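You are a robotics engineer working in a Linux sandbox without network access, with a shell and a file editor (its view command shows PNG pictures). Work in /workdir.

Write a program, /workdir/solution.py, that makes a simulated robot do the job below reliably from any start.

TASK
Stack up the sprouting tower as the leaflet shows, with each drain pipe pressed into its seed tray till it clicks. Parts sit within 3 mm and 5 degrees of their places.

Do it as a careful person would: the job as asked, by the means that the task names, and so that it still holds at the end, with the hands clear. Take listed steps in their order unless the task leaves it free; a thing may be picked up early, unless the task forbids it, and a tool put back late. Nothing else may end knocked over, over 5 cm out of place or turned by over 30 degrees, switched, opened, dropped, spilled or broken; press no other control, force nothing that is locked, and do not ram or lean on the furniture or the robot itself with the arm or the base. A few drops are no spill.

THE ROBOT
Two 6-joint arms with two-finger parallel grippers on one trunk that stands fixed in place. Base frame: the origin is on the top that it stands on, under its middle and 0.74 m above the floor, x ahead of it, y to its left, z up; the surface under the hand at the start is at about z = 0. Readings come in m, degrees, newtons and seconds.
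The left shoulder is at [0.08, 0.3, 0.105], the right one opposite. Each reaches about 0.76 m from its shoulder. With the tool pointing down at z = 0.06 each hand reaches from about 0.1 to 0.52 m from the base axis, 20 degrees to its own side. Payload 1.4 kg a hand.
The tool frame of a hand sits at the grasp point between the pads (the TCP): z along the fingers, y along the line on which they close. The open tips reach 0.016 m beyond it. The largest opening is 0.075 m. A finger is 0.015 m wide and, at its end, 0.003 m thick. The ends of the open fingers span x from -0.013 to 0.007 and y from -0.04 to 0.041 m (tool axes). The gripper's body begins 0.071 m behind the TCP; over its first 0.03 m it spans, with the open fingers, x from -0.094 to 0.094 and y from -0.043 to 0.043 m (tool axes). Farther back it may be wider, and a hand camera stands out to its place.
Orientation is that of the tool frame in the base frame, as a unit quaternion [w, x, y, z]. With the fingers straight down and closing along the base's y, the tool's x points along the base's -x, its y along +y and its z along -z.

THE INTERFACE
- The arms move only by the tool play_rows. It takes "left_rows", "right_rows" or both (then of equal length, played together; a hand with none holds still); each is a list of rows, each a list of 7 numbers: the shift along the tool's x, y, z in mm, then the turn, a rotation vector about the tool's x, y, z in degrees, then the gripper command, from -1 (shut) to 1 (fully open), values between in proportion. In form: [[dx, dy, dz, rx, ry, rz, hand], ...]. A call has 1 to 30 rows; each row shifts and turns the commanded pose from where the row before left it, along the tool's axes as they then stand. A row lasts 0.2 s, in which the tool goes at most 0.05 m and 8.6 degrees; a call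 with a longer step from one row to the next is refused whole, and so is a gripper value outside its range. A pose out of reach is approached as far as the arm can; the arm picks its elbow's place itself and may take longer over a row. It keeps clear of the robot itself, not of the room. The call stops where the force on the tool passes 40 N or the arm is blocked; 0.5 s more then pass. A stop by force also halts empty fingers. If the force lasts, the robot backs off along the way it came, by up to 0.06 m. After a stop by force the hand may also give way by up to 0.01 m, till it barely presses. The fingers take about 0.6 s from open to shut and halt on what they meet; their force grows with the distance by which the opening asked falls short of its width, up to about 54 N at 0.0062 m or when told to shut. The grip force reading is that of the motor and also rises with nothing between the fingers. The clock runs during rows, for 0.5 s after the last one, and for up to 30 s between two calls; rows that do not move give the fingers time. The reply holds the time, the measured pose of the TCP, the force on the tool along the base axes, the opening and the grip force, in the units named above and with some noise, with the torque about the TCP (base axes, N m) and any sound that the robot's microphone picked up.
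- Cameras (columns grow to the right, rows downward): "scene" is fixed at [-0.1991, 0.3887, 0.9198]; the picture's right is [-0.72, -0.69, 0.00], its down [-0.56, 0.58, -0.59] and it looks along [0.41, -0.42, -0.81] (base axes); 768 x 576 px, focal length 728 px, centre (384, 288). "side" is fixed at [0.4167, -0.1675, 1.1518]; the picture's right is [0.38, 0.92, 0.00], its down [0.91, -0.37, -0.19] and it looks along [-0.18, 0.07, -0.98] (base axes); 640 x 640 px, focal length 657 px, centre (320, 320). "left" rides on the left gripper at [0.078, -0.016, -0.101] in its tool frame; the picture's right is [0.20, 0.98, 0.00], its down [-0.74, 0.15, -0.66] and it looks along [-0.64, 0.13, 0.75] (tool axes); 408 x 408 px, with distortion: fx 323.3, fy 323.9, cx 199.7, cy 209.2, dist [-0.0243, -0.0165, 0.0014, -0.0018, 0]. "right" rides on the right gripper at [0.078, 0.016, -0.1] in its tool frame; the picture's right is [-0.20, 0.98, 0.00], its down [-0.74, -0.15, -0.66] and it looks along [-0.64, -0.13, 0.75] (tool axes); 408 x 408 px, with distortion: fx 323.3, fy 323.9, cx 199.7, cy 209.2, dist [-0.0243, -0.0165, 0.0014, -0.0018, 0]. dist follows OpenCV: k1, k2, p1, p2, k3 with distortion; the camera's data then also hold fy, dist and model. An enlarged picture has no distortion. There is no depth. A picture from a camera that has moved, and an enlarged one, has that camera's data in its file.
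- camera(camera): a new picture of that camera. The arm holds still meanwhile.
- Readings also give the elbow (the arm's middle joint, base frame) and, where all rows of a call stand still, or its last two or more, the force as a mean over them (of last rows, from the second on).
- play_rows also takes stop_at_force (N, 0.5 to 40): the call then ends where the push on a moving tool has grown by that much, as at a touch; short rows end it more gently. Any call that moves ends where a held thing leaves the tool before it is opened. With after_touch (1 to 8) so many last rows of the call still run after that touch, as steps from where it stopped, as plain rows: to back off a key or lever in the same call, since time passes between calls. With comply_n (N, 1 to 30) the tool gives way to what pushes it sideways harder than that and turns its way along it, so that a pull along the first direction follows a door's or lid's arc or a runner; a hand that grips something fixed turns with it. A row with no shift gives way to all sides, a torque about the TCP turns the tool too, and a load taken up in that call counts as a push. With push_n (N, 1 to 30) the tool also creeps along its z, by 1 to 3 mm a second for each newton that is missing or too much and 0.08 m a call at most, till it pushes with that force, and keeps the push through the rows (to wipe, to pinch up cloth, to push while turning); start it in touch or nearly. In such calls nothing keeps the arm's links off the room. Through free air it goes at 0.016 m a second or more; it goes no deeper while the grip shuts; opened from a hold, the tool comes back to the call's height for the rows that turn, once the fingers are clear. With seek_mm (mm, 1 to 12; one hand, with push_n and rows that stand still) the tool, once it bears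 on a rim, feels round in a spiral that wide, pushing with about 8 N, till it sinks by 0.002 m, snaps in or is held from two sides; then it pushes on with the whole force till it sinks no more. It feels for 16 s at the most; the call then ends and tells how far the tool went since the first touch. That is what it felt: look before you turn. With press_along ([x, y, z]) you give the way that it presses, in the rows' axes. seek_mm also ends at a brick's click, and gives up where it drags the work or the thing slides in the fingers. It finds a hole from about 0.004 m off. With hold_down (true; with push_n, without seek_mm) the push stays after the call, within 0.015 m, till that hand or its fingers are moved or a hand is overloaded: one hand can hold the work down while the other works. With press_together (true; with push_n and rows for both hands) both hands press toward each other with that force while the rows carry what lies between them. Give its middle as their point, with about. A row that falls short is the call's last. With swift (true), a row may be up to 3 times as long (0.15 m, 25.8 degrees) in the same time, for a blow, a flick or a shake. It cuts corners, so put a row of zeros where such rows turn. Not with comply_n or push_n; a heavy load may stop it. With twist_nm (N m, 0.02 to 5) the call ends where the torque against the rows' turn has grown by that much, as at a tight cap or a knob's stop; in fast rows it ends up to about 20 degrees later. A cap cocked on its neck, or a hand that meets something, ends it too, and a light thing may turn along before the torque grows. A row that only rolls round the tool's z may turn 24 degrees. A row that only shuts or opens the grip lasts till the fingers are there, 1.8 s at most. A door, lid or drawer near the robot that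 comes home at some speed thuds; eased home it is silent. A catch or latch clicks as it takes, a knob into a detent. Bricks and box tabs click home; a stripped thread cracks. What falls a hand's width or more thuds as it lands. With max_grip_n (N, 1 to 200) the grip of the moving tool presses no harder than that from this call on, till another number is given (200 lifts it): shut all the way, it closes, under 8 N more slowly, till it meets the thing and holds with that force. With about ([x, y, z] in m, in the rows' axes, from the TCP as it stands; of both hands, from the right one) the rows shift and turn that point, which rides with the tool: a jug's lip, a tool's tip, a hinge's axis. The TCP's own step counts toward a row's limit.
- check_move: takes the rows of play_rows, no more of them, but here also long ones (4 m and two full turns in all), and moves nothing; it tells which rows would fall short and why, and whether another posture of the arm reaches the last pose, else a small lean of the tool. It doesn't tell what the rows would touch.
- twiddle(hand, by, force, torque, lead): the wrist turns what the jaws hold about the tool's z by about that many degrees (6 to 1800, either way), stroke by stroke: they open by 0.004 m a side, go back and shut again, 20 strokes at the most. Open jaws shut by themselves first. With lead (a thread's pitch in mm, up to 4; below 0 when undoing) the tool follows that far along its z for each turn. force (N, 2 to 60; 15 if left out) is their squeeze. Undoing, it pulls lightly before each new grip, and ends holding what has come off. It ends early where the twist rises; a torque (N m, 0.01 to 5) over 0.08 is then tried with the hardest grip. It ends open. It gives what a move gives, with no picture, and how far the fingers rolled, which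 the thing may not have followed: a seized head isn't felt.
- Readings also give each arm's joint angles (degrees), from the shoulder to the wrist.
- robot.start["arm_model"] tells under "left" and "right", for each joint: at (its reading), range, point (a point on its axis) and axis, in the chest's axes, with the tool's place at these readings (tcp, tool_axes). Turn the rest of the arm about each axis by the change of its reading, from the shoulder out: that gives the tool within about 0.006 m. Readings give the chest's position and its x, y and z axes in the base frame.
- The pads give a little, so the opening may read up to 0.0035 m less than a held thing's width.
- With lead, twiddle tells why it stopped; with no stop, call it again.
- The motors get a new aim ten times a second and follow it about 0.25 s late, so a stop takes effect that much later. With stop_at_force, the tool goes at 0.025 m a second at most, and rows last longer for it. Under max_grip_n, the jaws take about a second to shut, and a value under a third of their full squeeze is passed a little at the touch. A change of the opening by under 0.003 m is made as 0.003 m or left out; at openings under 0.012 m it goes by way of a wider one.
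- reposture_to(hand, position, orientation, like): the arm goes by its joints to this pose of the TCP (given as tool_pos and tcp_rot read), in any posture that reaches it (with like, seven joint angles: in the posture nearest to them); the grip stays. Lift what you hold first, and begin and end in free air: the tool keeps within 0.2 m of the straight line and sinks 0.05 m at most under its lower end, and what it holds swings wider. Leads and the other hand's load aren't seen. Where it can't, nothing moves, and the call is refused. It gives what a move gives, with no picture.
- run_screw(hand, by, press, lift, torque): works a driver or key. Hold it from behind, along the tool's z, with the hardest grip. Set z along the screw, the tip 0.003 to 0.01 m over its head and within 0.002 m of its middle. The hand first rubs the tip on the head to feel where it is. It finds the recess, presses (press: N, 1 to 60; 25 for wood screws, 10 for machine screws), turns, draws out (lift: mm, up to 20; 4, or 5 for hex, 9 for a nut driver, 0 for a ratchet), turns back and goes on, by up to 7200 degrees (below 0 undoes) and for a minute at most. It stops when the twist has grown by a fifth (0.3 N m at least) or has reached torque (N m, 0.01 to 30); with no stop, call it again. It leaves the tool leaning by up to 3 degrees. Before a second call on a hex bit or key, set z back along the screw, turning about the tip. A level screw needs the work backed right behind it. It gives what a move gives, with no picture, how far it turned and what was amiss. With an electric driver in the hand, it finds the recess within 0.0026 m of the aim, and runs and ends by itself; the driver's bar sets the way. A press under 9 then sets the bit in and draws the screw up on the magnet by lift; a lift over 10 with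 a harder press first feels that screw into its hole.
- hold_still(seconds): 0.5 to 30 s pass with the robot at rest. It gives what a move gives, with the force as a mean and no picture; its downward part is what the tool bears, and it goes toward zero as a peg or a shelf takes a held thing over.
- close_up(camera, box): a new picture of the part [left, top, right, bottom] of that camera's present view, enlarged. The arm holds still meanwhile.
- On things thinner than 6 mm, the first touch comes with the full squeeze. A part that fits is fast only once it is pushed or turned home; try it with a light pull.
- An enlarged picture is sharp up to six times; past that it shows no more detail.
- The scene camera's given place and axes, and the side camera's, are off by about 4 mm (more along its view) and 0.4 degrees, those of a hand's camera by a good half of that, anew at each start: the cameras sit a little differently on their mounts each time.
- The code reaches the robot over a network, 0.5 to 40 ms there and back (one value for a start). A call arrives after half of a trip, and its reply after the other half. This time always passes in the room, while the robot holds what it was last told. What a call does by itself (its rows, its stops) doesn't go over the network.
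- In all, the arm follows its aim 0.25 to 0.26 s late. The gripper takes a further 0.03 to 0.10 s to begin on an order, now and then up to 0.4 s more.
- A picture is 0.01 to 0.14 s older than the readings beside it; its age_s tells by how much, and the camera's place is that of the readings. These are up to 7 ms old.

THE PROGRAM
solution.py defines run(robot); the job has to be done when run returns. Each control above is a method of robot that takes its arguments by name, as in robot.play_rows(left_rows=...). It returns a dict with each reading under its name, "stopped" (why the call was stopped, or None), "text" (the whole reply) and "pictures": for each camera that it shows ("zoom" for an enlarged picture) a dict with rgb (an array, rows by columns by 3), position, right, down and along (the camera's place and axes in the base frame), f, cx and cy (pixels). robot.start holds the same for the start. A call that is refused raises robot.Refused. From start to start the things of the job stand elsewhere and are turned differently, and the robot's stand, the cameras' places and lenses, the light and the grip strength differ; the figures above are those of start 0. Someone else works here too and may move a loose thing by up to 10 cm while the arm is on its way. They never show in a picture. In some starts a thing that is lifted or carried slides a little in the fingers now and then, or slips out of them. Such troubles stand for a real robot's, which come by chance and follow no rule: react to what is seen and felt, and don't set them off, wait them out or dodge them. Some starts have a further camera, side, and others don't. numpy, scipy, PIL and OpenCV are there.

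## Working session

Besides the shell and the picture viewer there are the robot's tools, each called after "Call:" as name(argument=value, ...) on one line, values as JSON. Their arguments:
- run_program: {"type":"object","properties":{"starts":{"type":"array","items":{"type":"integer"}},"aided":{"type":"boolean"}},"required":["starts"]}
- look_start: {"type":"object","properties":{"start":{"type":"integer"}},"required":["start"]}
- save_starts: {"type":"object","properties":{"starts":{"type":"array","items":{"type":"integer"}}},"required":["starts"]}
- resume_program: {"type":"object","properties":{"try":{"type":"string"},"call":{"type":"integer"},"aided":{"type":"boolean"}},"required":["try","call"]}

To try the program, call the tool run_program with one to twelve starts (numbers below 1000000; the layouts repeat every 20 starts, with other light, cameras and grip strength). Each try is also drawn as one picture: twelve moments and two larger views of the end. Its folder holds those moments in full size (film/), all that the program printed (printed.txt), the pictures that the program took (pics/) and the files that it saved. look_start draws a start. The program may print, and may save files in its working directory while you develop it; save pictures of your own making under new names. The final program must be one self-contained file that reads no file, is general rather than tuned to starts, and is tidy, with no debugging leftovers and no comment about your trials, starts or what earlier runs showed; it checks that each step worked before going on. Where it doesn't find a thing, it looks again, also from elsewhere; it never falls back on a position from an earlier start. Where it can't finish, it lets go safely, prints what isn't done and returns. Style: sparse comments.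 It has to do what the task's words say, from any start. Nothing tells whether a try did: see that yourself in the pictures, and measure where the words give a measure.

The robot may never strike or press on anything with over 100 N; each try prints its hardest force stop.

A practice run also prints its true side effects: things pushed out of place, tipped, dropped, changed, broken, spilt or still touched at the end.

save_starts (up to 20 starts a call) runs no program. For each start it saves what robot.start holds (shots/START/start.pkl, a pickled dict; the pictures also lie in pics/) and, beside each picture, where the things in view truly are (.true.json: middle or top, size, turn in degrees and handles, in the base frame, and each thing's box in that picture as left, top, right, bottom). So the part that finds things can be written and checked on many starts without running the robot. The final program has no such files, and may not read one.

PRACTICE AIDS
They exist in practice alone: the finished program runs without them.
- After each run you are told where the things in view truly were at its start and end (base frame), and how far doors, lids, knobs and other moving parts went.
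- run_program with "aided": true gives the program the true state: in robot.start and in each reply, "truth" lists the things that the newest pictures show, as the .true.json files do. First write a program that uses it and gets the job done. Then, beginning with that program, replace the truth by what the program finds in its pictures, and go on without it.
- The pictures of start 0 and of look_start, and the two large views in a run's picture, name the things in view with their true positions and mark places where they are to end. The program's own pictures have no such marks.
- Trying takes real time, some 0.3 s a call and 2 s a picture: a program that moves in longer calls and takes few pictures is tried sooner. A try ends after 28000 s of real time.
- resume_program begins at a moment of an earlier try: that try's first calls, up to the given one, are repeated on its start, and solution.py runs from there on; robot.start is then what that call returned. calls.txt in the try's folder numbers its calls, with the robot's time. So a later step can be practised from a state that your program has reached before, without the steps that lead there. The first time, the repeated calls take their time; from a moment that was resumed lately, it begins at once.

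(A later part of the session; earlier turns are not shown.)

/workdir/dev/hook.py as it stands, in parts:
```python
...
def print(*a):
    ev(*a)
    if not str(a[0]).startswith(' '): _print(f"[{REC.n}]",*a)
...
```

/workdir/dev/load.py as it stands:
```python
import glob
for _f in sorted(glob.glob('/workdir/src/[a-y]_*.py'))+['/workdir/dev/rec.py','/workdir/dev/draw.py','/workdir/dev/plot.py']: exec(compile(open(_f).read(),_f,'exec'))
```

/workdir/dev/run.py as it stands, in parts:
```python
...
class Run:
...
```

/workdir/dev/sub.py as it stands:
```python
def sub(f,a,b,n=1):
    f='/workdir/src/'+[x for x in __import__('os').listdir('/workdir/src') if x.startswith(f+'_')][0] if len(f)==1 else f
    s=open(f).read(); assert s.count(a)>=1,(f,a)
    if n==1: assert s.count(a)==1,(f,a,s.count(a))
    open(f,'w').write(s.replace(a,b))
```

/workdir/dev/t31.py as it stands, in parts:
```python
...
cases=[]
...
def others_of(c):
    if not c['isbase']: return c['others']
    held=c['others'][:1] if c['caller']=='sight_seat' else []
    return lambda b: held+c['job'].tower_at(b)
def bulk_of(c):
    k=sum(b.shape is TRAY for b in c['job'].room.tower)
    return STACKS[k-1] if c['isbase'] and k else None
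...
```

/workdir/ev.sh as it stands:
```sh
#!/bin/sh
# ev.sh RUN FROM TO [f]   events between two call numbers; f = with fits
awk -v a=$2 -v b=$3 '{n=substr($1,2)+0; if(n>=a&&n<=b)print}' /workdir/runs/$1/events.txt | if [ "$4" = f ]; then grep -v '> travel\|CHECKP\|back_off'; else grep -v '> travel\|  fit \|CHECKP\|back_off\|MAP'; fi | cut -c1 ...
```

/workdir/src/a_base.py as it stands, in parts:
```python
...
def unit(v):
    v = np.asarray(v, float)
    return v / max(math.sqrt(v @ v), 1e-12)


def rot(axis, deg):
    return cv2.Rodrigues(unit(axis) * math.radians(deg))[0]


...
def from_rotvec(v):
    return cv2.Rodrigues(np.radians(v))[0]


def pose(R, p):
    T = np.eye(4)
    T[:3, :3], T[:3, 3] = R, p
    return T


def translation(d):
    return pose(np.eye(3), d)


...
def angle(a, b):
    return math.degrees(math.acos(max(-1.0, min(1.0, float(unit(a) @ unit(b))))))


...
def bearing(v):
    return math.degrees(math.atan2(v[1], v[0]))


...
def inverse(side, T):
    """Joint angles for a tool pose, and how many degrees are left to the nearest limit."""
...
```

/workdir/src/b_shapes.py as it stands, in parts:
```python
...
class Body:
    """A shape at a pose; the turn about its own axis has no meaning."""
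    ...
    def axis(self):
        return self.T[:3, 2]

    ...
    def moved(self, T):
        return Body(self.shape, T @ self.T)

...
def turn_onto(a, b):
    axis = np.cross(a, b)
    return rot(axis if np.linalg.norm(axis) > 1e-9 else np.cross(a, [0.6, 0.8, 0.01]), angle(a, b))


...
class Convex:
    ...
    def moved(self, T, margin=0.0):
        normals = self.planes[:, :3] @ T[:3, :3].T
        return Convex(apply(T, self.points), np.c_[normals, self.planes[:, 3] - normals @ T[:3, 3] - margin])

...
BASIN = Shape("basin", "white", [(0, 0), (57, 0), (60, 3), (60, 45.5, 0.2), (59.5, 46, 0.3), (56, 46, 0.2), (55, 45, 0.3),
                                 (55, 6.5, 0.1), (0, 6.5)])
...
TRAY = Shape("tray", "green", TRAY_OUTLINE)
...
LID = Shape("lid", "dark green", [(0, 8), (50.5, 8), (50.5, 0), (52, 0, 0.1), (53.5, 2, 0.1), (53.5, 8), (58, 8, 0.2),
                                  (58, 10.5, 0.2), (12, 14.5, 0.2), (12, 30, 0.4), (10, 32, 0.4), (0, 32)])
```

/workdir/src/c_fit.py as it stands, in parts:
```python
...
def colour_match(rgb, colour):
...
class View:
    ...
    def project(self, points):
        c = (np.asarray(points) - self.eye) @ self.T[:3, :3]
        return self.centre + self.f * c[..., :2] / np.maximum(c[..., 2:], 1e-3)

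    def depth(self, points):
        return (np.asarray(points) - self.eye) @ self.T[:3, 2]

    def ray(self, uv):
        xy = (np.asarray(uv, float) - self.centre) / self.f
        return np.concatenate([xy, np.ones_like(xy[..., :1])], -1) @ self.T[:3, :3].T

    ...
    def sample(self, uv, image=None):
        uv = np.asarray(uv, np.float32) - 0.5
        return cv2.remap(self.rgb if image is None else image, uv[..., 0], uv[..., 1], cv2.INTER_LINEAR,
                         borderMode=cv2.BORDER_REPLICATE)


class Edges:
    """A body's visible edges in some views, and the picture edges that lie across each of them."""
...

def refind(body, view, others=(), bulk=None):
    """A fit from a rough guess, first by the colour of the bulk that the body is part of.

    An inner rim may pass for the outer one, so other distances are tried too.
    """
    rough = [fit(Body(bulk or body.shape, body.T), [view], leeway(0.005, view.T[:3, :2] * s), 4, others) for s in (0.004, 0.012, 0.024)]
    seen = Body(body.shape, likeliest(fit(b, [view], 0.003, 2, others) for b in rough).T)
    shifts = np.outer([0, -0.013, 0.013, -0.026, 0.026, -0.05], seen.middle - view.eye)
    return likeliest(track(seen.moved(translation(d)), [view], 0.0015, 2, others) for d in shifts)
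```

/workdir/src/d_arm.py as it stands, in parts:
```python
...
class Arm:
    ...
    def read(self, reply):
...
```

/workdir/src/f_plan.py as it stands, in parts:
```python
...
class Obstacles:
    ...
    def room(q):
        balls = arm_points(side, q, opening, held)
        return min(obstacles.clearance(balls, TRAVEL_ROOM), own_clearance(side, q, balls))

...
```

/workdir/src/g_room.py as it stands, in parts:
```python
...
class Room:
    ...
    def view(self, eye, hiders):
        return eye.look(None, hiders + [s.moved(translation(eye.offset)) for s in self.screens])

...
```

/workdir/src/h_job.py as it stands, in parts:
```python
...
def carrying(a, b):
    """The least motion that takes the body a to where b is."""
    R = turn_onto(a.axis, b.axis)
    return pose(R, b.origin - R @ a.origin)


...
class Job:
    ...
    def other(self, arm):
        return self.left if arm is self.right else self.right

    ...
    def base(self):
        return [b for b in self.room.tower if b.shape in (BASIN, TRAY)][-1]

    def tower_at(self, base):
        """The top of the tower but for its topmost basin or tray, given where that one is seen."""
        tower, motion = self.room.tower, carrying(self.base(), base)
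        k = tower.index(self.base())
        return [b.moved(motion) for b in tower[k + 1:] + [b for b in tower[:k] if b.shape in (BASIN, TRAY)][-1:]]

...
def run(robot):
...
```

View /tmp/m0.png

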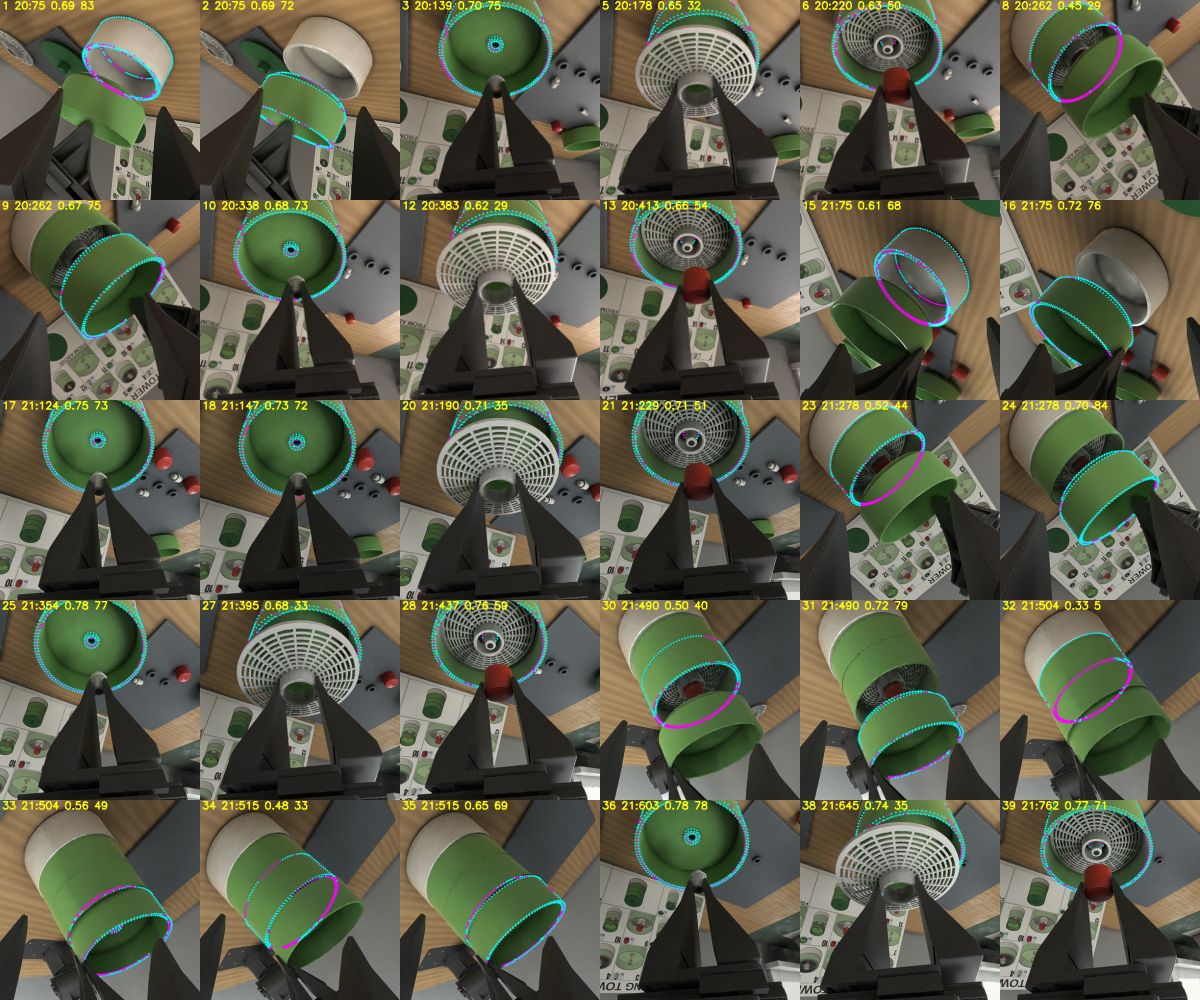

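View /tmp/m1.png

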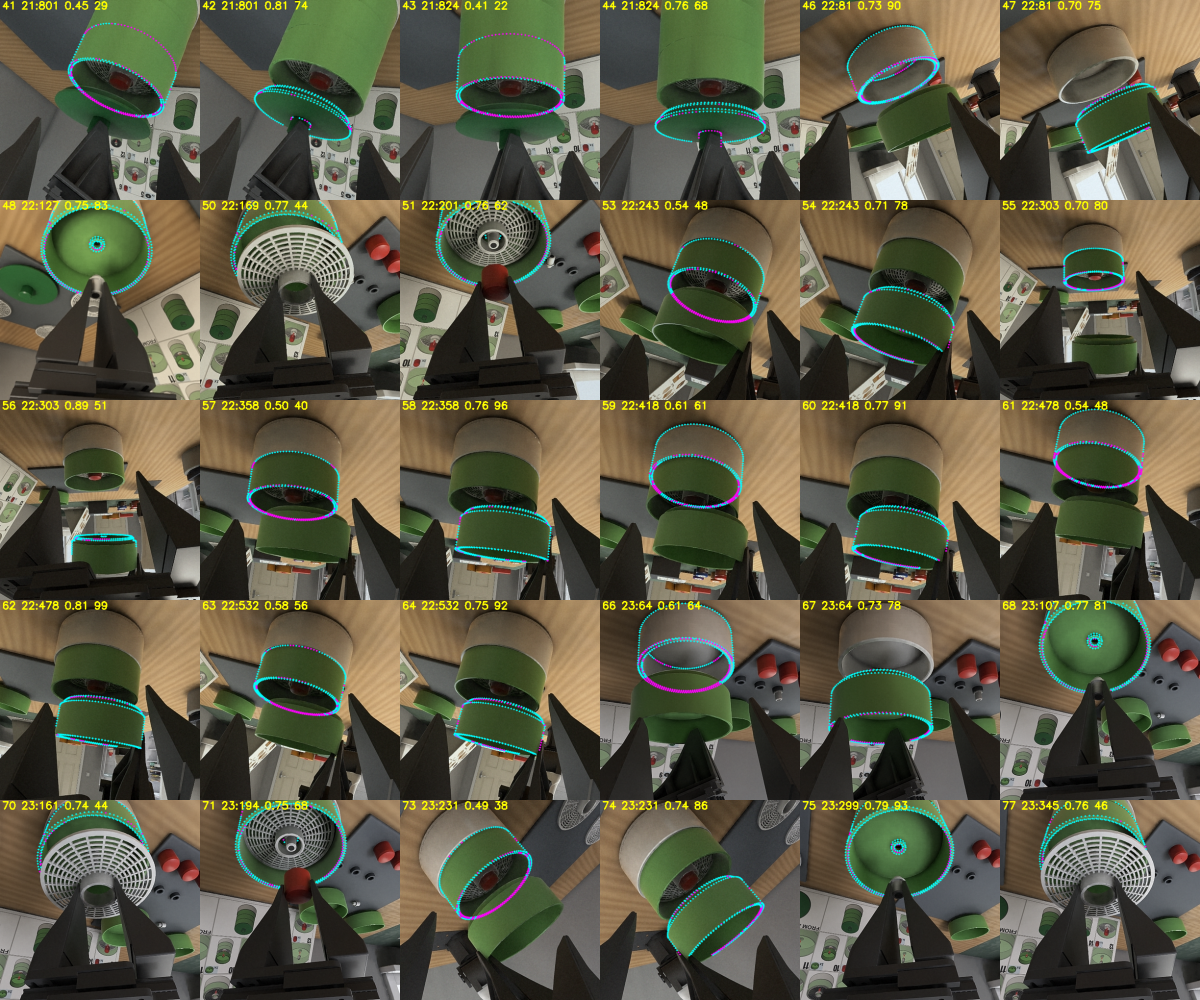

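View /tmp/m2.png

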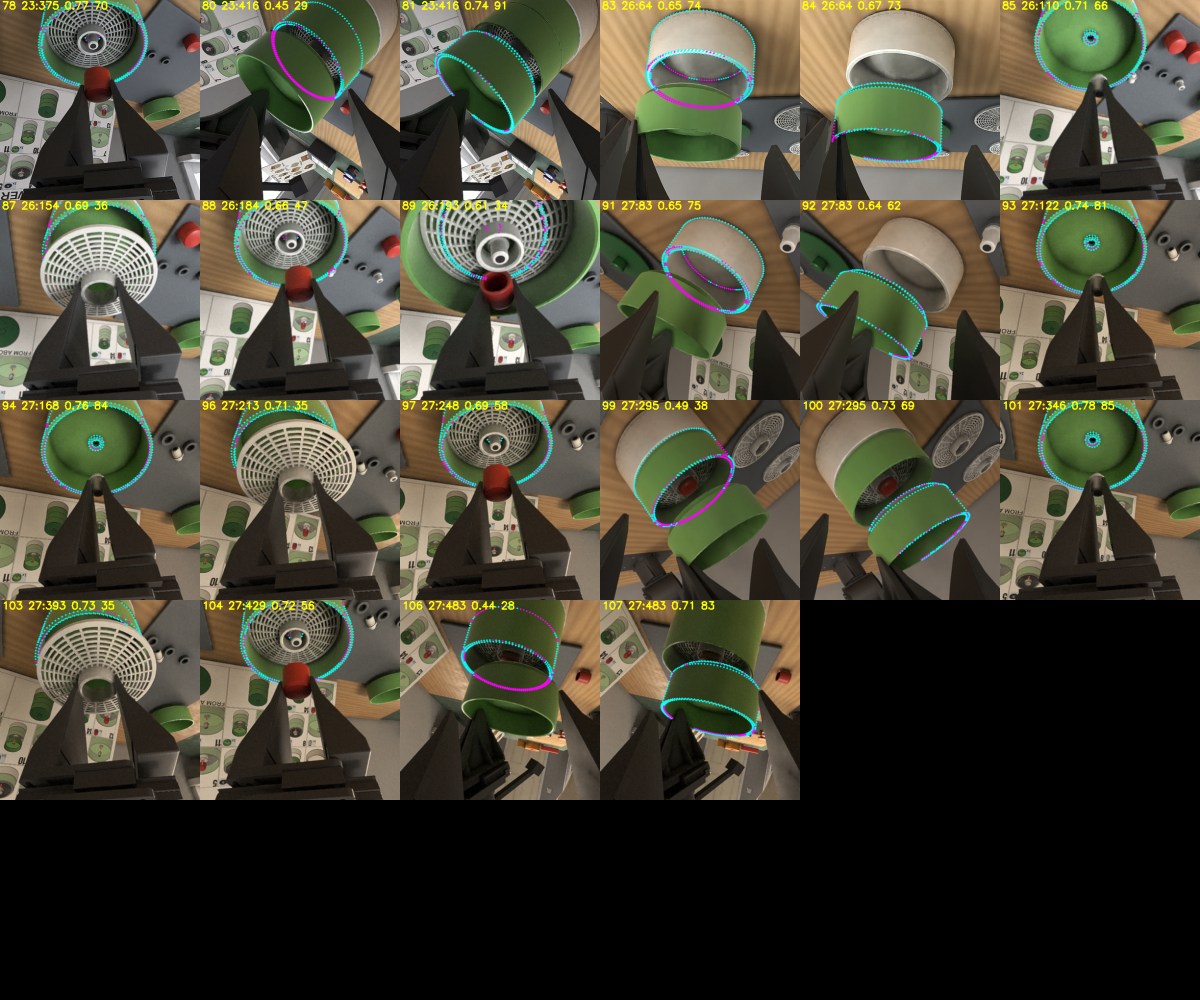

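```bash
cd /workdir && cat > dev/t32.py <<'EOF'
__name__='x'
exec(open('/workdir/dev/t31.py').read())
truth=pickle.load(open('/tmp/refind_truth.pkl','rb'))
rng=np.random.default_rng(int(sys.argv[1]));bad=0;tot=0
for k,c in enumerate(cases):
    if k in (32,33,34,35,59,60,61,62,89) or not c['isbase'] and c['caller']=='watch' and rng.random()<0.5: continue
    v=c['view'];b=Body(c['guess'].shape,truth[k])
    for rep in range(2):
        a=rng.uniform(3,7) if c['isbase'] else rng.uniform(2,4)
        Rm=rot(v.T[:3,:2]@rng.normal(size=2),a)
        g=b.moved(pose(Rm,v.eye-Rm@v.eye+rng.normal(size=3)*0.003))
        r=refind(g,v,others_of(c),bulk_of(c));e=np.linalg.norm(r.middle-b.middle);tot+=1
        if e>0.003: bad+=1;print(k,c['caller'],b.shape.name,f"a{a:.1f} off{np.linalg.norm(g.middle-b.middle)*1e3:.0f} err{e*1e3:.1f} {angle(r.axis,b.axis):.1f} s{r.score:.2f} {r.support:.0f} px/mm {v.f/v.depth(b.middle)/1e3:.1f}")
print(bad,tot)
EOF
python3 dev/t32.py 0 > /tmp/a.txt & python3 dev/t32.py 1 > /tmp/b.txt; wait; cat /tmp/a.txt /tmp/b.txt
```

```text
8 watch tray a6.3 off26 err3.6 1.3 s0.45 30 px/mm 1.5
23 watch tray a6.2 off24 err27.8 6.1 s0.32 5 px/mm 1.6
30 watch tray a6.5 off36 err44.8 4.4 s0.38 15 px/mm 1.6
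30 watch tray a5.9 off28 err39.7 5.3 s0.35 9 px/mm 1.6
41 watch tray a5.1 off30 err33.6 4.7 s0.41 20 px/mm 1.7
41 watch tray a5.7 off24 err33.7 4.5 s0.41 20 px/mm 1.7
43 watch tray a4.5 off23 err4.3 0.5 s0.41 22 px/mm 1.8
53 watch tray a6.6 off39 err33.6 2.1 s0.51 42 px/mm 1.6
53 watch tray a3.7 off22 err25.3 3.5 s0.39 17 px/mm 1.6
73 watch tray a5.3 off32 err41.6 8.6 s0.30 -0 px/mm 1.5
99 watch tray a3.2 off18 err39.8 6.4 s0.34 6 px/mm 1.7
105 sight tray a2.9 off13 err6.9 1.8 s0.74 39 px/mm 2.2
105 sight tray a2.6 off7 err6.3 1.6 s0.74 37 px/mm 2.2
106 watch tray a4.0 off22 err33.9 5.4 s0.38 14 px/mm 1.6
14 178
5 sight_seat tray a5.6 off19 err16.7 5.0 s0.70 25 px/mm 1.8
5 sight_seat tray a6.2 off21 err26.2 5.3 s0.36 3 px/mm 1.8
8 watch tray a4.5 off19 err36.7 4.0 s0.36 11 px/mm 1.5
12 sight_seat tray a6.0 off16 err39.8 6.0 s0.25 -4 px/mm 1.7
23 watch tray a6.3 off33 err35.6 0.9 s0.61 55 px/mm 1.6
30 watch tray a4.1 off26 err42.3 4.6 s0.39 16 px/mm 1.6
30 watch tray a6.3 off45 err30.6 3.3 s0.39 18 px/mm 1.6
41 watch tray a6.5 off29 err35.7 2.6 s0.40 19 px/mm 1.7
50 sight_seat tray a5.9 off18 err35.9 3.4 s0.34 5 px/mm 1.8
53 watch tray a3.9 off24 err29.9 2.6 s0.38 16 px/mm 1.6
57 watch tray a4.5 off29 err10.8 7.4 s0.47 33 px/mm 1.5
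57 watch tray a6.3 off31 err29.5 5.5 s0.28 -4 px/mm 1.5
66 watch basin a5.1 off28 err31.1 19.8 s0.32 4 px/mm 1.6
80 watch tray a6.4 off29 err21.8 6.8 s0.38 16 px/mm 1.5
80 watch tray a4.8 off21 err21.7 7.0 s0.38 17 px/mm 1.5
83 watch basin a4.4 off21 err16.7 15.6 s0.30 -1 px/mm 1.8
87 sight_seat tray a6.4 off26 err17.5 16.5 s0.51 23 px/mm 1.8
96 sight_seat tray a3.9 off15 err20.4 6.5 s0.44 10 px/mm 1.7
105 sight tray a3.0 off10 err7.1 1.9 s0.74 38 px/mm 2.2
105 sight tray a3.4 off16 err7.1 1.9 s0.75 38 px/mm 2.2
106 watch tray a3.9 off20 err21.3 8.5 s0.30 1 px/mm 1.6
106 watch tray a4.5 off22 err34.3 5.5 s0.39 17 px/mm 1.6
22 180
```

```bash
cd /workdir && cat > /tmp/e.py <<'EOF'
import sys; sys.path.insert(0,'/workdir/dev')
from sub import sub
sub('c','''def refind(body, view, others=(), bulk=None):''','''def slide(view, bodies, others=()):
    """The turn of the camera, of up to 8 degrees, that lays the bodies' outlines on the borders of their colours."""
    scale, score = view.f / view.depth(bodies[0].middle), 0.0
    turns = np.dstack(np.meshgrid(*[np.linspace(-0.14, 0.14, 41)] * 2)).reshape(-1, 2)
    for body in bodies:
        edges = Edges(body, [view], [b for b in [*bodies, *others] if b is not body], 3, 260)
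        if edges.n and edges.outer.any():
            mask = cv2.GaussianBlur(colour_match(view.rgb, body.shape.colour), (0, 0), 0.003 * scale)
            uv, step = edges.uv[edges.outer] + view.f * turns[:, None], 0.004 * scale * edges.normal[edges.outer]
            score += (view.sample(uv - step, mask) - view.sample(uv + step, mask)).sum(1)
    u, v = turns[np.argmax(score * np.exp(-0.5 * (turns ** 2).sum(1) / 0.16 ** 2))]
    at = view.project(bodies[0].middle)
    R = turn_onto(view.ray(at), view.ray(at + view.f * np.array([u, v])))
    return pose(R, view.eye - R @ view.eye)


def refind(body, view, others=(), bulk=None):''')
sub('c','for s in (0.004, 0.012, 0.024)]','for s in (0.004, 0.012)]')
EOF
python3 /tmp/e.py
cat > dev/t32.py <<'EOF'
__name__='x'
exec(open('/workdir/dev/t31.py').read())
truth=pickle.load(open('/tmp/refind_truth.pkl','rb'))
rng=np.random.default_rng(int(sys.argv[1]));bad=0;tot=0;E=[]
for k,c in enumerate(cases):
    if k in (32,33,34,35,59,60,61,62,89) or not c['isbase'] and c['caller']=='watch': continue
    v=c['view'];b=Body(c['guess'].shape,truth[k])
    if c['caller']=='watch': v.hiders=v.hiders[:9]
    for rep in range(2):
        a=rng.uniform(3,7) 
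        Rm=rot(v.T[:3,:2]@rng.normal(size=2),a)
        M=pose(Rm,v.eye-Rm@v.eye+rng.normal(size=3)*0.003)
        g=b.moved(M);bulk=bulk_of(c)
        bodies=[Body(bulk or g.shape,g.T)];others=c['others'] if not c['isbase'] else []
        if c['isbase'] and bulk: bodies.append(c['job'].room.tower[0].moved(carrying(c['job'].base(),g)))
        if c['caller']=='watch':
            h=Body(cases[k+1]['guess'].shape,truth[k+1]);hg=h.moved(translation(rng.normal(size=3)*0.006)@M);bodies.append(hg)
        if c['caller']=='sight_seat': others=c['others'][:1]
        S=slide(v,bodies,others);g=g.moved(S);E.append(np.linalg.norm(g.middle-b.middle)*1e3)
        oth=others_of(c)
        if c['caller']=='watch':
            hr=refind(hg.moved(S),v,[bodies[0].moved(S)]);e=np.linalg.norm(hr.middle-h.middle)
            if e>0.003: bad+=1;print(k,'held',f"err{e*1e3:.1f} {angle(hr.axis,h.axis):.1f} s{hr.score:.2f}")
            oth=lambda x:[hr]+c['job'].tower_at(x)
        r=refind(g,v,oth,bulk);e=np.linalg.norm(r.middle-b.middle);tot+=1
        if e>0.003: bad+=1;print(k,c['caller'],b.shape.name,f"a{a:.1f} off{E[-1]:.0f} err{e*1e3:.1f} {angle(r.axis,b.axis):.1f} s{r.score:.2f} {r.support:.0f} px/mm {v.f/v.depth(b.middle)/1e3:.1f}")
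print(bad,tot,np.percentile(E,[50,90,100]))
EOF
python3 dev/t32.py 0 > /tmp/a.txt & python3 dev/t32.py 1 > /tmp/b.txt; wait; cat /tmp/a.txt /tmp/b.txt
```

```text
12 sight_seat tray a5.2 off23 err9.3 9.3 s0.42 12 px/mm 1.7
53 held err3.0 1.0 s0.65
53 held err3.2 1.0 s0.64
96 sight_seat tray a5.3 off12 err19.1 3.8 s0.42 9 px/mm 1.7
105 sight tray a6.4 off8 err8.1 2.1 s0.73 38 px/mm 2.2
5 160 [ 4.214 11.069 25.344]
12 sight_seat tray a5.0 off29 err39.4 9.5 s0.17 -6 px/mm 1.7
53 held err3.2 1.0 s0.64
53 held err3.2 1.0 s0.64
103 sight_seat tray a6.7 off26 err29.0 4.5 s0.34 2 px/mm 1.7
105 sight tray a4.0 off5 err7.1 1.9 s0.74 38 px/mm 2.2
105 sight tray a4.7 off4 err6.4 1.7 s0.73 37 px/mm 2.2
6 160 [ 4.311 11.453 29.135]
```

```bash
cd /workdir && cat > dev/t33.py <<'EOF'
__name__='x'
exec(open('/workdir/dev/t31.py').read())
truth=pickle.load(open('/tmp/refind_truth.pkl','rb'))
last=None
for k,c in enumerate(cases):
    if k in (32,33,34,35,59,60,61,62,89) or not c['isbase']: continue
    v=c['view'];b=Body(c['guess'].shape,truth[k]);m=c['job'].base()
    arm=[a for a in c['job'].arms if a.held][0]
    who=arm.side if c['caller']=='sight_seat' else c['job'].other(arm).side
    d=b.middle-c['guess'].middle
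    print(c['run'][-2:],c['n'],c['caller'][:5],who[0],arm.held.shape.name,'guess err',np.round(d*1e3),'raw',np.round((b.middle-m.middle)*1e3),'tilt',np.round(np.degrees(b.axis[:2]),1),'yaw',round(bearing(-v.T[:3,1])))
EOF
python3 dev/t33.py
```

```text
20 75 watch l tray guess err [17. -2. -1.] raw [17. -2. -1.] tilt [2.  0.4] yaw -162
20 139 sight r pipe guess err [-1.  2. -1.] raw [17. -0.  0.] tilt [ 0.7 -1.1] yaw -155
20 178 sight r mesh guess err [-3.  6.  3.] raw [16. -1.  1.] tilt [ 0.3 -1.7] yaw -154
20 220 sight r bell guess err [ 8. -3. -4.] raw [20.  0. -1.] tilt [-0.4 -0.7] yaw -157
20 262 watch r tray guess err [-2.  2. -1.] raw [18.  3. -2.] tilt [0.1 0.6] yaw 117
20 338 sight r pipe guess err [ 3. -4.  3.] raw [20. -2.  0.] tilt [ 0.5 -1.1] yaw -154
20 383 sight r mesh guess err [1. 6. 0.] raw [18. -2.  2.] tilt [ 0.2 -1.3] yaw -153
20 413 sight r bell guess err [ 6. -5. -4.] raw [19. -2. -0.] tilt [ 0.7 -1.1] yaw -156
21 75 watch r tray guess err [-1. -2.  4.] raw [-1. -2.  4.] tilt [ 0.9 -1.7] yaw -42
21 124 sight r pipe guess err [-1.  3. -4.] raw [-7.  6.  1.] tilt [-0.6 -1.5] yaw -154
21 147 sight r pipe guess err [-1.  0. -1.] raw [-7.  6.  1.] tilt [-0.6 -1.3] yaw -155
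21 190 sight r mesh guess err [-2.  6.  3.] raw [-8.  6.  2.] tilt [-0.7 -1.7] yaw -154
21 229 sight r bell guess err [ 1. -4. -0.] raw [-7.  5.  2.] tilt [-0.3 -2. ] yaw -157
21 278 watch r tray guess err [-2.  1.  3.] raw [-10.   7.   5.] tilt [ 2.1 -4.2] yaw 99
21 354 sight r pipe guess err [ 3. -7. -4.] raw [-7.  3.  0.] tilt [-0.4 -1.5] yaw -153
21 395 sight r mesh guess err [-1.  7.  2.] raw [-8.  3.  2.] tilt [-0.5 -1.7] yaw -155
21 437 sight r bell guess err [ 4. -7. -2.] raw [-6.  2.  2.] tilt [-0.5 -1.6] yaw -157
21 490 watch l tray guess err [ 0. -6.  5.] raw [-12.  -0.   6.] tilt [4.  0.9] yaw 2
21 603 sight r pipe guess err [ 5. -0. -2.] raw [-9.  9.  1.] tilt [-0.2 -1.6] yaw -157
21 645 sight r mesh guess err [ 1. 17.  1.] raw [-7. 10.  2.] tilt [-0.5 -1.8] yaw -157
21 762 sight r bell guess err [7. 6. 2.] raw [-8.  9.  2.] tilt [-0.3 -2. ] yaw -157
21 801 watch l lid guess err [ 1. 10. -6.] raw [-11.   9.  -5.] tilt [3.9 1.5] yaw -146
21 824 watch l lid guess err [ 3.  4. -3.] raw [-10.  12.  -8.] tilt [4.3 1.5] yaw -175
22 81 watch r tray guess err [-4. 19.  7.] raw [-4. 19.  7.] tilt [ 1.4 -2.1] yaw -176
22 127 sight l pipe guess err [ 2. -2. -0.] raw [ 2. 21.  1.] tilt [ 0.8 -0.8] yaw 134
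22 169 sight r mesh guess err [ 4. -6.  2.] raw [ 1.  3. -2.] tilt [2.7 1.3] yaw -144
22 201 sight r bell guess err [-1.  1. -2.] raw [ 1.  0. -3.] tilt [2.4 1.5] yaw -147
22 243 watch r tray guess err [-9. 16. -1.] raw [-9. 16. -4.] tilt [ 1.7 -0.8] yaw -40
22 303 watch r tray guess err [ 5. 15. 39.] raw [-6. 20.  1.] tilt [ 1.9 -1.5] yaw -113
22 358 watch r tray guess err [ 1.  8. 31.] raw [-7. 16. -0.] tilt [1.2 0.3] yaw -57
22 532 watch r tray guess err [-4.  3. 34.] raw [-11.   9.  -2.] tilt [ 1.2 -0.9] yaw -32
23 64 watch r tray guess err [  4. -10.  -2.] raw [  4. -10.  -2.] tilt [0.7 1. ] yaw -156
23 107 sight r pipe guess err [-3. -2. -6.] raw [  3. -10.  -1.] tilt [0.7 0.5] yaw -154
23 161 sight r mesh guess err [ 2. -3.  0.] raw [ 1. -8. -1.] tilt [1.  0.4] yaw -154
23 194 sight r bell guess err [ 1. -3. -1.] raw [  4. -11.  -1.] tilt [0.8 0.4] yaw -157
23 231 watch l tray guess err [ -2. -11.  -0.] raw [ -3. -10.   1.] tilt [0.3 0.5] yaw -17
23 299 sight r pipe guess err [-1.  1. -1.] raw [  4. -10.  -1.] tilt [0.8 0.4] yaw -154
23 345 sight r mesh guess err [ 3. -2.  1.] raw [  3. -11.  -2.] tilt [2.1 0.6] yaw -154
23 375 sight r bell guess err [ 3. -2. -2.] raw [  5. -13.  -1.] tilt [0.8 0.5] yaw -157
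23 416 watch r tray guess err [ 3.  1. -2.] raw [  8. -11.  -4.] tilt [1.5 1.6] yaw -43
26 64 watch l tray guess err [-3. 19. -5.] raw [-3. 19. -5.] tilt [ 2.5 -1.2] yaw 108
26 110 sight r pipe guess err [ 3. -6. -4.] raw [11.  4.  0.] tilt [-0.9  0.8] yaw -154
26 154 sight r mesh guess err [-0.  2.  1.] raw [ 8.  7. -1.] tilt [-0.6  0.2] yaw -165
26 184 sight r bell guess err [ 3. -4. -1.] raw [10.  5.  0.] tilt [-0.7  0.9] yaw -157
27 83 watch l tray guess err [-2.  2. 21.] raw [ -3. -19.  21.] tilt [-0.4  4.2] yaw -163
27 122 sight r pipe guess err [ 3. -4. -5.] raw [ 1. -9. -1.] tilt [1.2 1. ] yaw -164
27 168 sight r pipe guess err [0. 2. 0.] raw [ 1. -8. -1.] tilt [1.2 0.7] yaw -165
27 213 sight r mesh guess err [ 7. -6. -1.] raw [-0. -7. -2.] tilt [1.3 1. ] yaw -155
27 248 sight r bell guess err [ 2.  1. -2.] raw [ 1. -8. -3.] tilt [1.9 0.4] yaw -168
27 295 watch l tray guess err [5. 5. 4.] raw [  2. -16.  24.] tilt [-1.9  3. ] yaw -14
27 346 sight r pipe guess err [ 5. -3. -6.] raw [  2. -12.  -1.] tilt [1.3 1.1] yaw -164
27 393 sight r mesh guess err [ 9. -2.  2.] raw [  1. -10.  -0.] tilt [0.9 1. ] yaw -154
27 429 sight r bell guess err [ 2.  1. -2.] raw [  3. -12.  -2.] tilt [1.6 0.9] yaw -169
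27 483 watch r tray guess err [-1.  8. -6.] raw [ 1. -4. -8.] tilt [1.6 0.4] yaw -49
```

```bash
cd /workdir && cat > dev/t34.py <<'EOF'
exec(open('/workdir/dev/run.py').read())
def aims(R,side):
    out={};aim=None
    for e in R.log:
        r=e['r'];w,x,y,z=r[side+'_tcp_rot'];T=pose(Rotation.from_quat([x,y,z,w]).as_matrix(),r[side+'_tool_pos'])
        a,s=r[side+'_joint angles'],1 if side=='right' else -1
        q=np.array([s*a[0],a[1],a[3],a[4],s*(90-a[5]),-s*a[6]])
        if e['call']=='reposture_to' and e['args']['hand']==side:
            w,x,y,z=e['args']['orientation'];aim=pose(Rotation.from_quat([x,y,z,w]).as_matrix(),e['args']['position'])
        elif side+'_rows' in e['args']:
            for row in e['args'][side+'_rows']: aim=aim@pose(from_rotvec(np.array(row[3:6],float)),np.array(row[:3])*1e-3)
        else: continue
        out[e['n']]=(inverse(side,aim)[0],q,T,len(e['args'].get(side+'_rows',[])),r[side+'_ft_force'])
    return out
def table(name,side,a,b):
    R=Run(name);A=aims(R,side);last=None
    for n,(qa,q,T,rows,F) in A.items():
        if a<=n<=b and last is not None:
            f=lambda v:' '.join(f'{x:5.2f}' for x in v)
            print(n,f'{rows:2d}','dq',f(q-last[1]),'| lead',f(qa-q),'| dp',' '.join(f'{x:5.1f}' for x in (T[:3,3]-last[2][:3,3])*1e3),F)
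        last=(qa,q,T)
if __name__=='__main__': table(sys.argv[1],sys.argv[2],int(sys.argv[3]),int(sys.argv[4]))
EOF
./ev.sh 011_start21 118 165; python3 dev/t34.py 011_start21 right 122 165
```

```text
[122 142s] > place right
[125 144s]    look 1.7 68.8 1.9
[128 147s]    look 1.6 20.6 0.2
[133 150s]    look 0.4 12.1 0.3
[136 152s]    look 3.6 7.0 0.9
[139 153s]    look 3.6 7.0 1.1
[142 155s]    look 3.5 7.0 1.1
[142 155s] the pipe did not go down to its seat; trying again
[143 158s] > survey (basin) <function Job.add.<l
[145 158s] > place right
[148 160s]    look 1.0 60.4 2.0
[151 162s]    look 1.2 18.9 0.4
[157 166s]    look 0.5 11.7 0.4
[160 168s]    look 0.8 1.2 0.6
[161 169s]    press 4 [-0.2 -0.2 -0.2] False
[162 170s]    press 8 [-0.7 -0.1 -0.7] False
[163 171s]    press 12 [-0.9 -0.3 -1.1] False
[164 172s] SOUND heard: snap
[164 172s]    press 16 [-0.7 -0.2 -2.3] True
123 11 dq -10.20 -23.10 20.90  2.30  4.40 30.10 | lead -0.54 -1.39  1.10  0.42  0.91  0.97 | dp -30.5 -124.4  34.5 [3.7, 4.8, 2.2]
126  8 dq  0.10 -1.30 12.30 -12.60  0.90 -0.20 | lead -0.63 -1.25  1.06 -1.19  0.72 -0.82 | dp  -1.5   2.3 -48.0 [3.6, 4.9, 1.9]
129  3 dq -0.30  0.50  2.10 -2.20  0.10  0.30 | lead -0.50  0.94  0.74 -0.83  0.88  0.81 | dp   0.5  -1.3 -11.2 [-0.6, 1.4, 2.5]
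130  1 dq  0.10 -0.50 -0.10 -0.30 -0.10 -0.10 | lead -0.10 -1.39  0.10 -0.67  0.10  0.14 | dp   1.2   1.1   2.5 [2.8, 2.3, 0.3]
131  1 dq  0.00  0.10  0.00  0.10  0.00  0.10 | lead  0.00  1.19 -0.00  0.97  0.00 -0.06 | dp  -0.8  -0.5  -0.3 [-1.0, -1.5, -0.2]
134  7 dq -0.10  0.30  0.90 -0.30  0.10  0.00 | lead -0.42  1.43  2.51 -3.22  1.00  1.04 | dp  -2.5  -1.8  -5.7 [0.7, 1.8, 14.2]
137  5 dq  0.00  0.00  0.10  0.00  0.00  0.10 | lead -0.40  1.50  2.47 -3.37  0.88  0.93 | dp   0.1   0.0   0.0 [1.2, 2.1, 12.6]
140  5 dq  0.00  0.00  0.00 -0.10  0.10  0.00 | lead -0.44  1.28  2.70 -3.51  0.87  0.96 | dp   0.0   0.0   0.0 [1.7, 2.0, 14.4]
143 11 dq -0.30 -0.40 -16.20 17.00  0.20  0.60 | lead -0.25  0.99 -1.04  0.84  0.51  0.53 | dp  -0.8  -2.2  72.4 [-4.4, -1.8, -4.0]
146  4 dq  0.80  1.80  2.40 -3.50 -1.20 -1.60 | lead  0.29  0.59  0.77 -0.72 -0.60 -0.60 | dp   4.6   5.3 -18.5 [2.3, -1.4, 2.6]
149  7 dq -0.30 -1.70 11.10 -10.90  0.70  0.60 | lead -0.20 -1.47  1.11 -1.30  0.57  0.70 | dp  -2.2  -1.3 -41.0 [3.6, 4.8, 2.2]
152  3 dq  0.00  0.70  2.00 -2.20  0.00  0.00 | lead -0.65  0.72  0.56 -0.61  1.04  1.07 | dp  -0.8  -0.5 -11.4 [-0.7, 1.0, 1.9]
153  1 dq  0.00 -0.90 -0.10 -0.30 -0.20 -0.10 | lead  0.00 -1.29  0.10 -0.77 -0.69  0.14 | dp   1.9   1.2   4.0 [3.4, 2.8, 0.9]
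154  1 dq  0.20  0.00  0.00  0.20  0.10  0.20 | lead -0.20 -0.11 -0.00  0.89 -0.10  1.09 | dp  -0.9  -0.1   0.4 [0.4, 1.0, 0.0]
155  1 dq -0.10  0.00  0.00  0.00 -0.10 -0.10 | lead  0.10 -0.11 -0.00  0.09 -0.90 -0.98 | dp   0.2  -0.6  -0.3 [0.0, -0.4, 0.2]
158  7 dq -0.10  0.70  1.80 -2.00  0.20  0.50 | lead -0.55  0.89  1.71 -1.82  0.89  0.75 | dp  -0.7  -0.8 -11.2 [0.0, 2.0, 7.1]
161  3 dq  0.00  0.00  0.10  0.10  0.00 -0.10 | lead  0.01  1.46  1.63  0.05  0.06  0.09 | dp  -0.2  -0.1  -0.2 [1.5, 1.7, 8.5]
162  3 dq  0.10  0.10  0.00 -0.10  0.00  0.00 | lead -0.07  2.12  2.35  0.31  0.11  0.08 | dp  -0.5   0.1  -0.5 [-0.3, -1.4, 10.0]
163  3 dq  0.00  0.00  0.00  0.00  0.00  0.00 | lead -0.06  2.88  3.07  0.44  0.20  0.06 | dp  -0.1  -0.1  -0.4 [-2.3, -0.9, 15.2]
164  3 dq -0.10  0.10  0.20 -0.20  0.00  0.00 | lead  0.06  3.54  3.60  0.79  0.27  0.04 | dp   0.2   0.1  -1.2 [-0.6, 0.1, 18.5]
165  3 dq  0.00 -0.10 -0.20  0.10 -0.10  0.00 | lead  0.00 -0.01  0.20 -0.01  0.02  0.03 | dp   0.9   0.1   1.6 [-0.9, 0.9, 1.2]
```

```bash
cd /workdir && python3 - <<'EOF'
import json,glob
f=sorted(glob.glob('shots/0/pics/*scene*.true.json'))[0]
d=json.load(open(f))
d=d if isinstance(d,list) else d.get('things',d)
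for t in d: print(str(t)[:260])
EOF
ls runs/011_start21 runs/011_start21/film | head -40
```

```text
{'name': 'sprouter basin', 'centre': [0.261, -0.133, 0.023], 'size': [0.12, 0.12, 0.046], 'yaw': -29.0, 'tilt': 0, 'foot_top_z': [0.0, 0.046], 'box': [370, 222, 449, 300]}
{'name': 'seed tray', 'centre': [0.245, 0.259, 0.031], 'size': [0.116, 0.116, 0.048], 'yaw': 52.0, 'tilt': 8, 'foot_top_z': [-0.004, 0.066], 'box': [164, 386, 260, 481]}
{'name': 'seed mesh', 'centre': [0.387, -0.303, 0.017], 'size': [0.107, 0.107, 0.018], 'yaw': -90.0, 'tilt': 0, 'foot_top_z': [0.008, 0.026], 'box': [392, 146, 454, 192]}
{'name': 'siphon bell', 'centre': [0.191, 0.123, 0.022], 'size': [0.026, 0.026, 0.027], 'yaw': -147.0, 'tilt': 0, 'foot_top_z': [0.008, 0.035], 'box': [309, 384, 329, 409]}
{'name': 'seed tray', 'centre': [0.452, 0.25, 0.029], 'size': [0.116, 0.116, 0.048], 'yaw': 93.0, 'tilt': 5, 'foot_top_z': [-0.003, 0.06], 'box': [107, 312, 147, 340]}
{'name': 'seed mesh', 'centre': [0.382, -0.492, 0.017], 'size': [0.107, 0.107, 0.018], 'yaw': -115.0, 'tilt': 0, 'foot_top_z': [0.008, 0.026], 'box': [465, 97, 524, 138]}
{'name': 'siphon bell', 'centre': [0.214, 0.073, 0.022], 'size': [0.026, 0.026, 0.027], 'yaw': -138.0, 'tilt': 0, 'foot_top_z': [0.008, 0.035], 'box': [324, 351, 343, 375]}
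{'name': 'seed tray', 'centre': [0.387, 0.043, 0.032], 'size': [0.116, 0.116, 0.048], 'yaw': -90.0, 'tilt': 0, 'foot_top_z': [0.008, 0.056], 'box': [227, 238, 308, 315]}
{'name': 'seed mesh', 'centre': [0.172, -0.484, 0.016], 'size': [0.107, 0.107, 0.018], 'yaw': -130.0, 'tilt': 8, 'foot_top_z': [-0.003, 0.035], 'box': [589, 153, 617, 199]}
{'name': 'siphon bell', 'centre': [0.434, 0.133, 0.022], 'size': [0.026, 0.026, 0.027], 'yaw': 91.0, 'tilt': 0, 'foot_top_z': [0.008, 0.035], 'box': [193, 288, 214, 311]}
{'name': 'sprouter lid', 'centre': [0.243, -0.303, 0.024], 'size': [0.116, 0.116, 0.032], 'yaw': -90.0, 'tilt': 0, 'foot_top_z': [0.008, 0.04], 'box': [452, 183, 523, 238]}
{'name': 'drain pipe', 'centre': [0.21, 0.029, 0.015], 'size': [0.016, 0.016, 0.023], 'yaw': -40.0, 'tilt': 98, 'foot_top_z': [0.004, 0.027], 'box': [350, 342, 367, 354]}
{'name': 'drain pipe', 'centre': [0.356, 0.153, 0.015], 'size': [0.016, 0.016, 0.023], 'yaw': -44.0, 'tilt': 98, 'foot_top_z': [0.004, 0.027], 'box': [218, 334, 235, 346]}
{'name': 'drain pipe', 'centre': [0.306, 0.014, 0.015], 'size': [0.016, 0.016, 0.023], 'yaw': -38.0, 'tilt': 98, 'foot_top_z': [0.004, 0.027], 'box': [312, 298, 328, 309]}
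{'name': 'sprouting tower mesh board', 'centre': [0.315, -0.375, 0.004], 'size': [0.27, 0.27, 0.008], 'yaw': -90.0, 'tilt': 0, 'foot_top_z': [0.0, 0.008], 'box': [372, 98, 548, 258]}
{'name': 'sprouting tower tray board', 'centre': [0.315, 0.115, 0.009], 'size': [0.27, 0.27, 0.017], 'yaw': -90.0, 'tilt': 0, 'foot_top_z': [0.0, 0.017], 'box': [187, 269, 396, 468]}
runs/011_start21:
calls.txt
events.txt
film
film.png
fit
fits.pkl
log.pkl
pics
printed.txt
solution.py
state

runs/011_start21/film:
00_0s.png
01_42s.png
02_76s.png
03_111s.png
04_164s.png
05_233s.png
06_296s.png
07_410s.png
08_566s.png
09_699s.png
10_825s.png
11_962s.png
```

View /workdir/runs/011_start21/film.png

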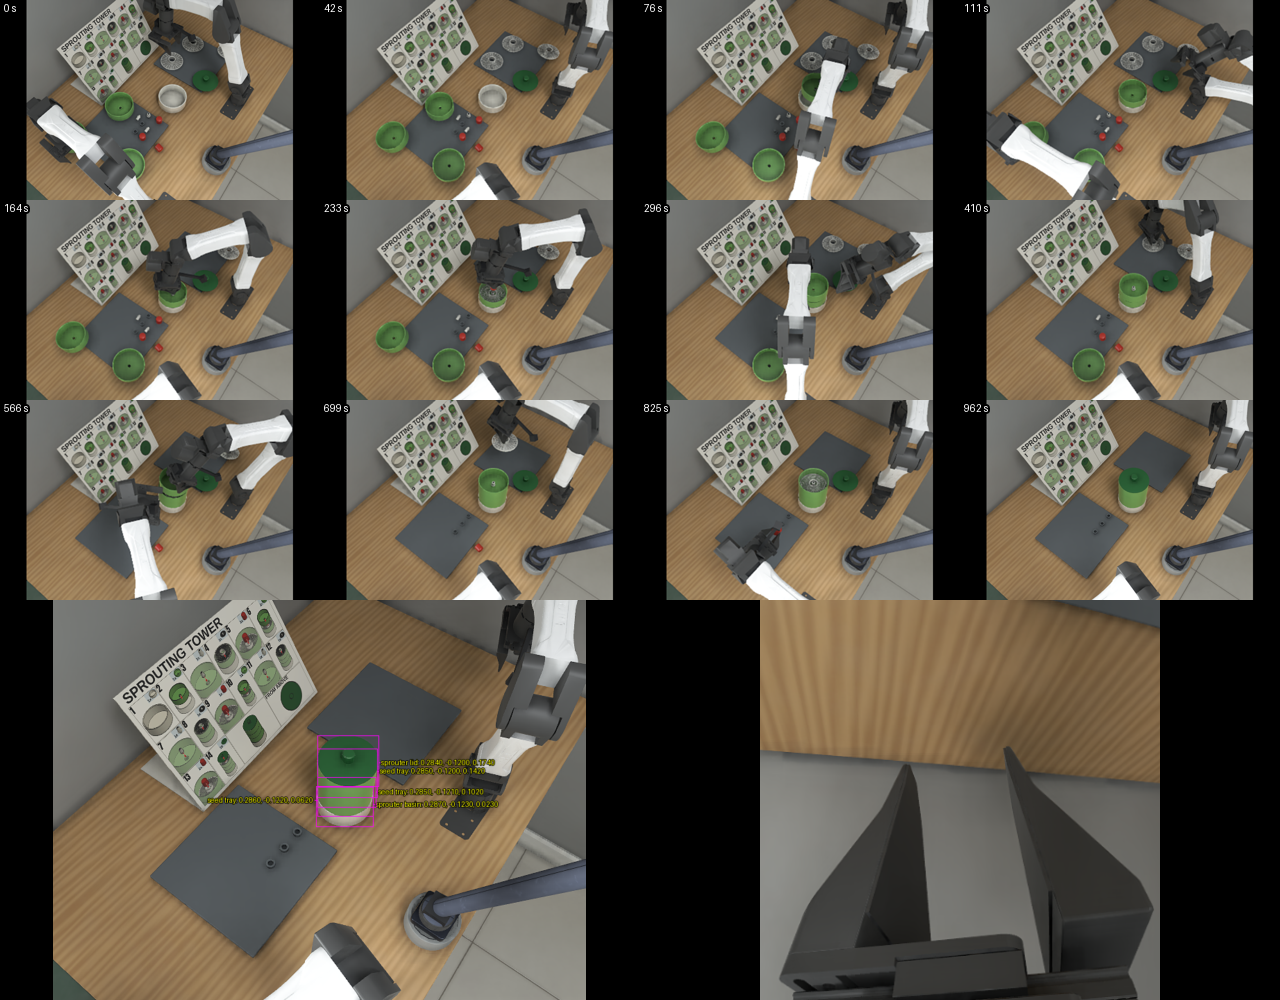

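```bash
cd /workdir && cat > dev/t35.py <<'EOF'
exec(open('/workdir/dev/run.py').read())
for name in sys.argv[1:]:
    R=Run(name);print(name)
    byn={}
    for f in R.fits:
        if f['caller'] in('inspect','watch'): byn.setdefault((f['n'][0],f['caller']),[]).append(f)
    for (n,c),fs in byn.items():
        if c=='inspect':
            base=[f['out'] for f in fs if f['out'].shape in(BASIN,TRAY)][0] if fs[-1]['out'].shape in (TRAY,LID) else [f['out'] for f in fs if f['out'].shape is TRAY][-1]
            seen=fs[-1]['out']
            d=seen.origin-base.origin;d=d-base.axis*(d@base.axis)
            print('  ',n,seen.shape.name,np.round(d[:2]*1e3,1),'eye dir',np.round(unit((R.views[n][0][:3,3]-base.origin)[:2]),1))
EOF
python3 dev/t35.py 011_start21 011_start27 011_start23; ls runs/011_start21/pics | tail -5
```

```text
011_start21
   93 tray [0.7 0.3] eye dir [-0.5 -0.8]
   168 pipe [0.2 0.1] eye dir [-0.8 -0.6]
   203 mesh [ 1.4 -0.6] eye dir [-0.8 -0.5]
   247 bell [-0.2 -0.7] eye dir [-0.8 -0.6]
   296 tray [ 1.4 -2. ] eye dir [-1.  -0.1]
   372 pipe [-0.1 -0.2] eye dir [-0.8 -0.5]
   412 mesh [ 0.7 -1.4] eye dir [-0.9 -0.5]
   452 bell [-0.6 -1.1] eye dir [-0.8 -0.6]
   532 tray [-0.3  1. ] eye dir [0.4 0.9]
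   623 pipe [ 0.1 -0. ] eye dir [-0.8 -0.6]
   659 mesh [0.8 0.4] eye dir [-0.8 -0.6]
   775 bell [ 0.  -0.8] eye dir [-0.8 -0.6]
   837 lid [-0.1 -0.6] eye dir [-0.8  0.5]
011_start27
   99 tray [-1.2 -0.5] eye dir [-0.5  0.9]
   190 pipe [0.3 0.1] eye dir [-0.9 -0.3]
   227 mesh [-0.3 -1.1] eye dir [-0.9 -0.5]
   263 bell [-0.  -0.9] eye dir [-0.9 -0.4]
   312 tray [-0.  -2.1] eye dir [0.3 1. ]
   369 pipe [0.3 0.1] eye dir [-0.9 -0.3]
   404 mesh [ 0.5 -1.2] eye dir [-0.9 -0.5]
   450 bell [-0.3 -0.8] eye dir [-0.9 -0.4]
   501 tray [-1.5 -0.7] eye dir [-0.1 -1. ]
011_start23
   82 tray [-0.6  0.9] eye dir [-0.9 -0.4]
   141 pipe [-0.2 -0.1] eye dir [-0.9 -0.5]
   173 mesh [ 0.9 -1.2] eye dir [-0.9 -0.5]
   208 bell [-0.2 -0.9] eye dir [-0.8 -0.6]
   245 tray [1.5 2. ] eye dir [0.4 0.9]
   325 pipe [0.1 0. ] eye dir [-0.9 -0.5]
   354 mesh [ 0.3 -1.1] eye dir [-0.8 -0.5]
   390 bell [-0.7 -1.3] eye dir [-0.8 -0.5]
   440 tray [-0.8 -1.3] eye dir [-0.6 -0.8]
888_zoom.png
889_zoom.json
889_zoom.png
892_zoom.json
892_zoom.png
```

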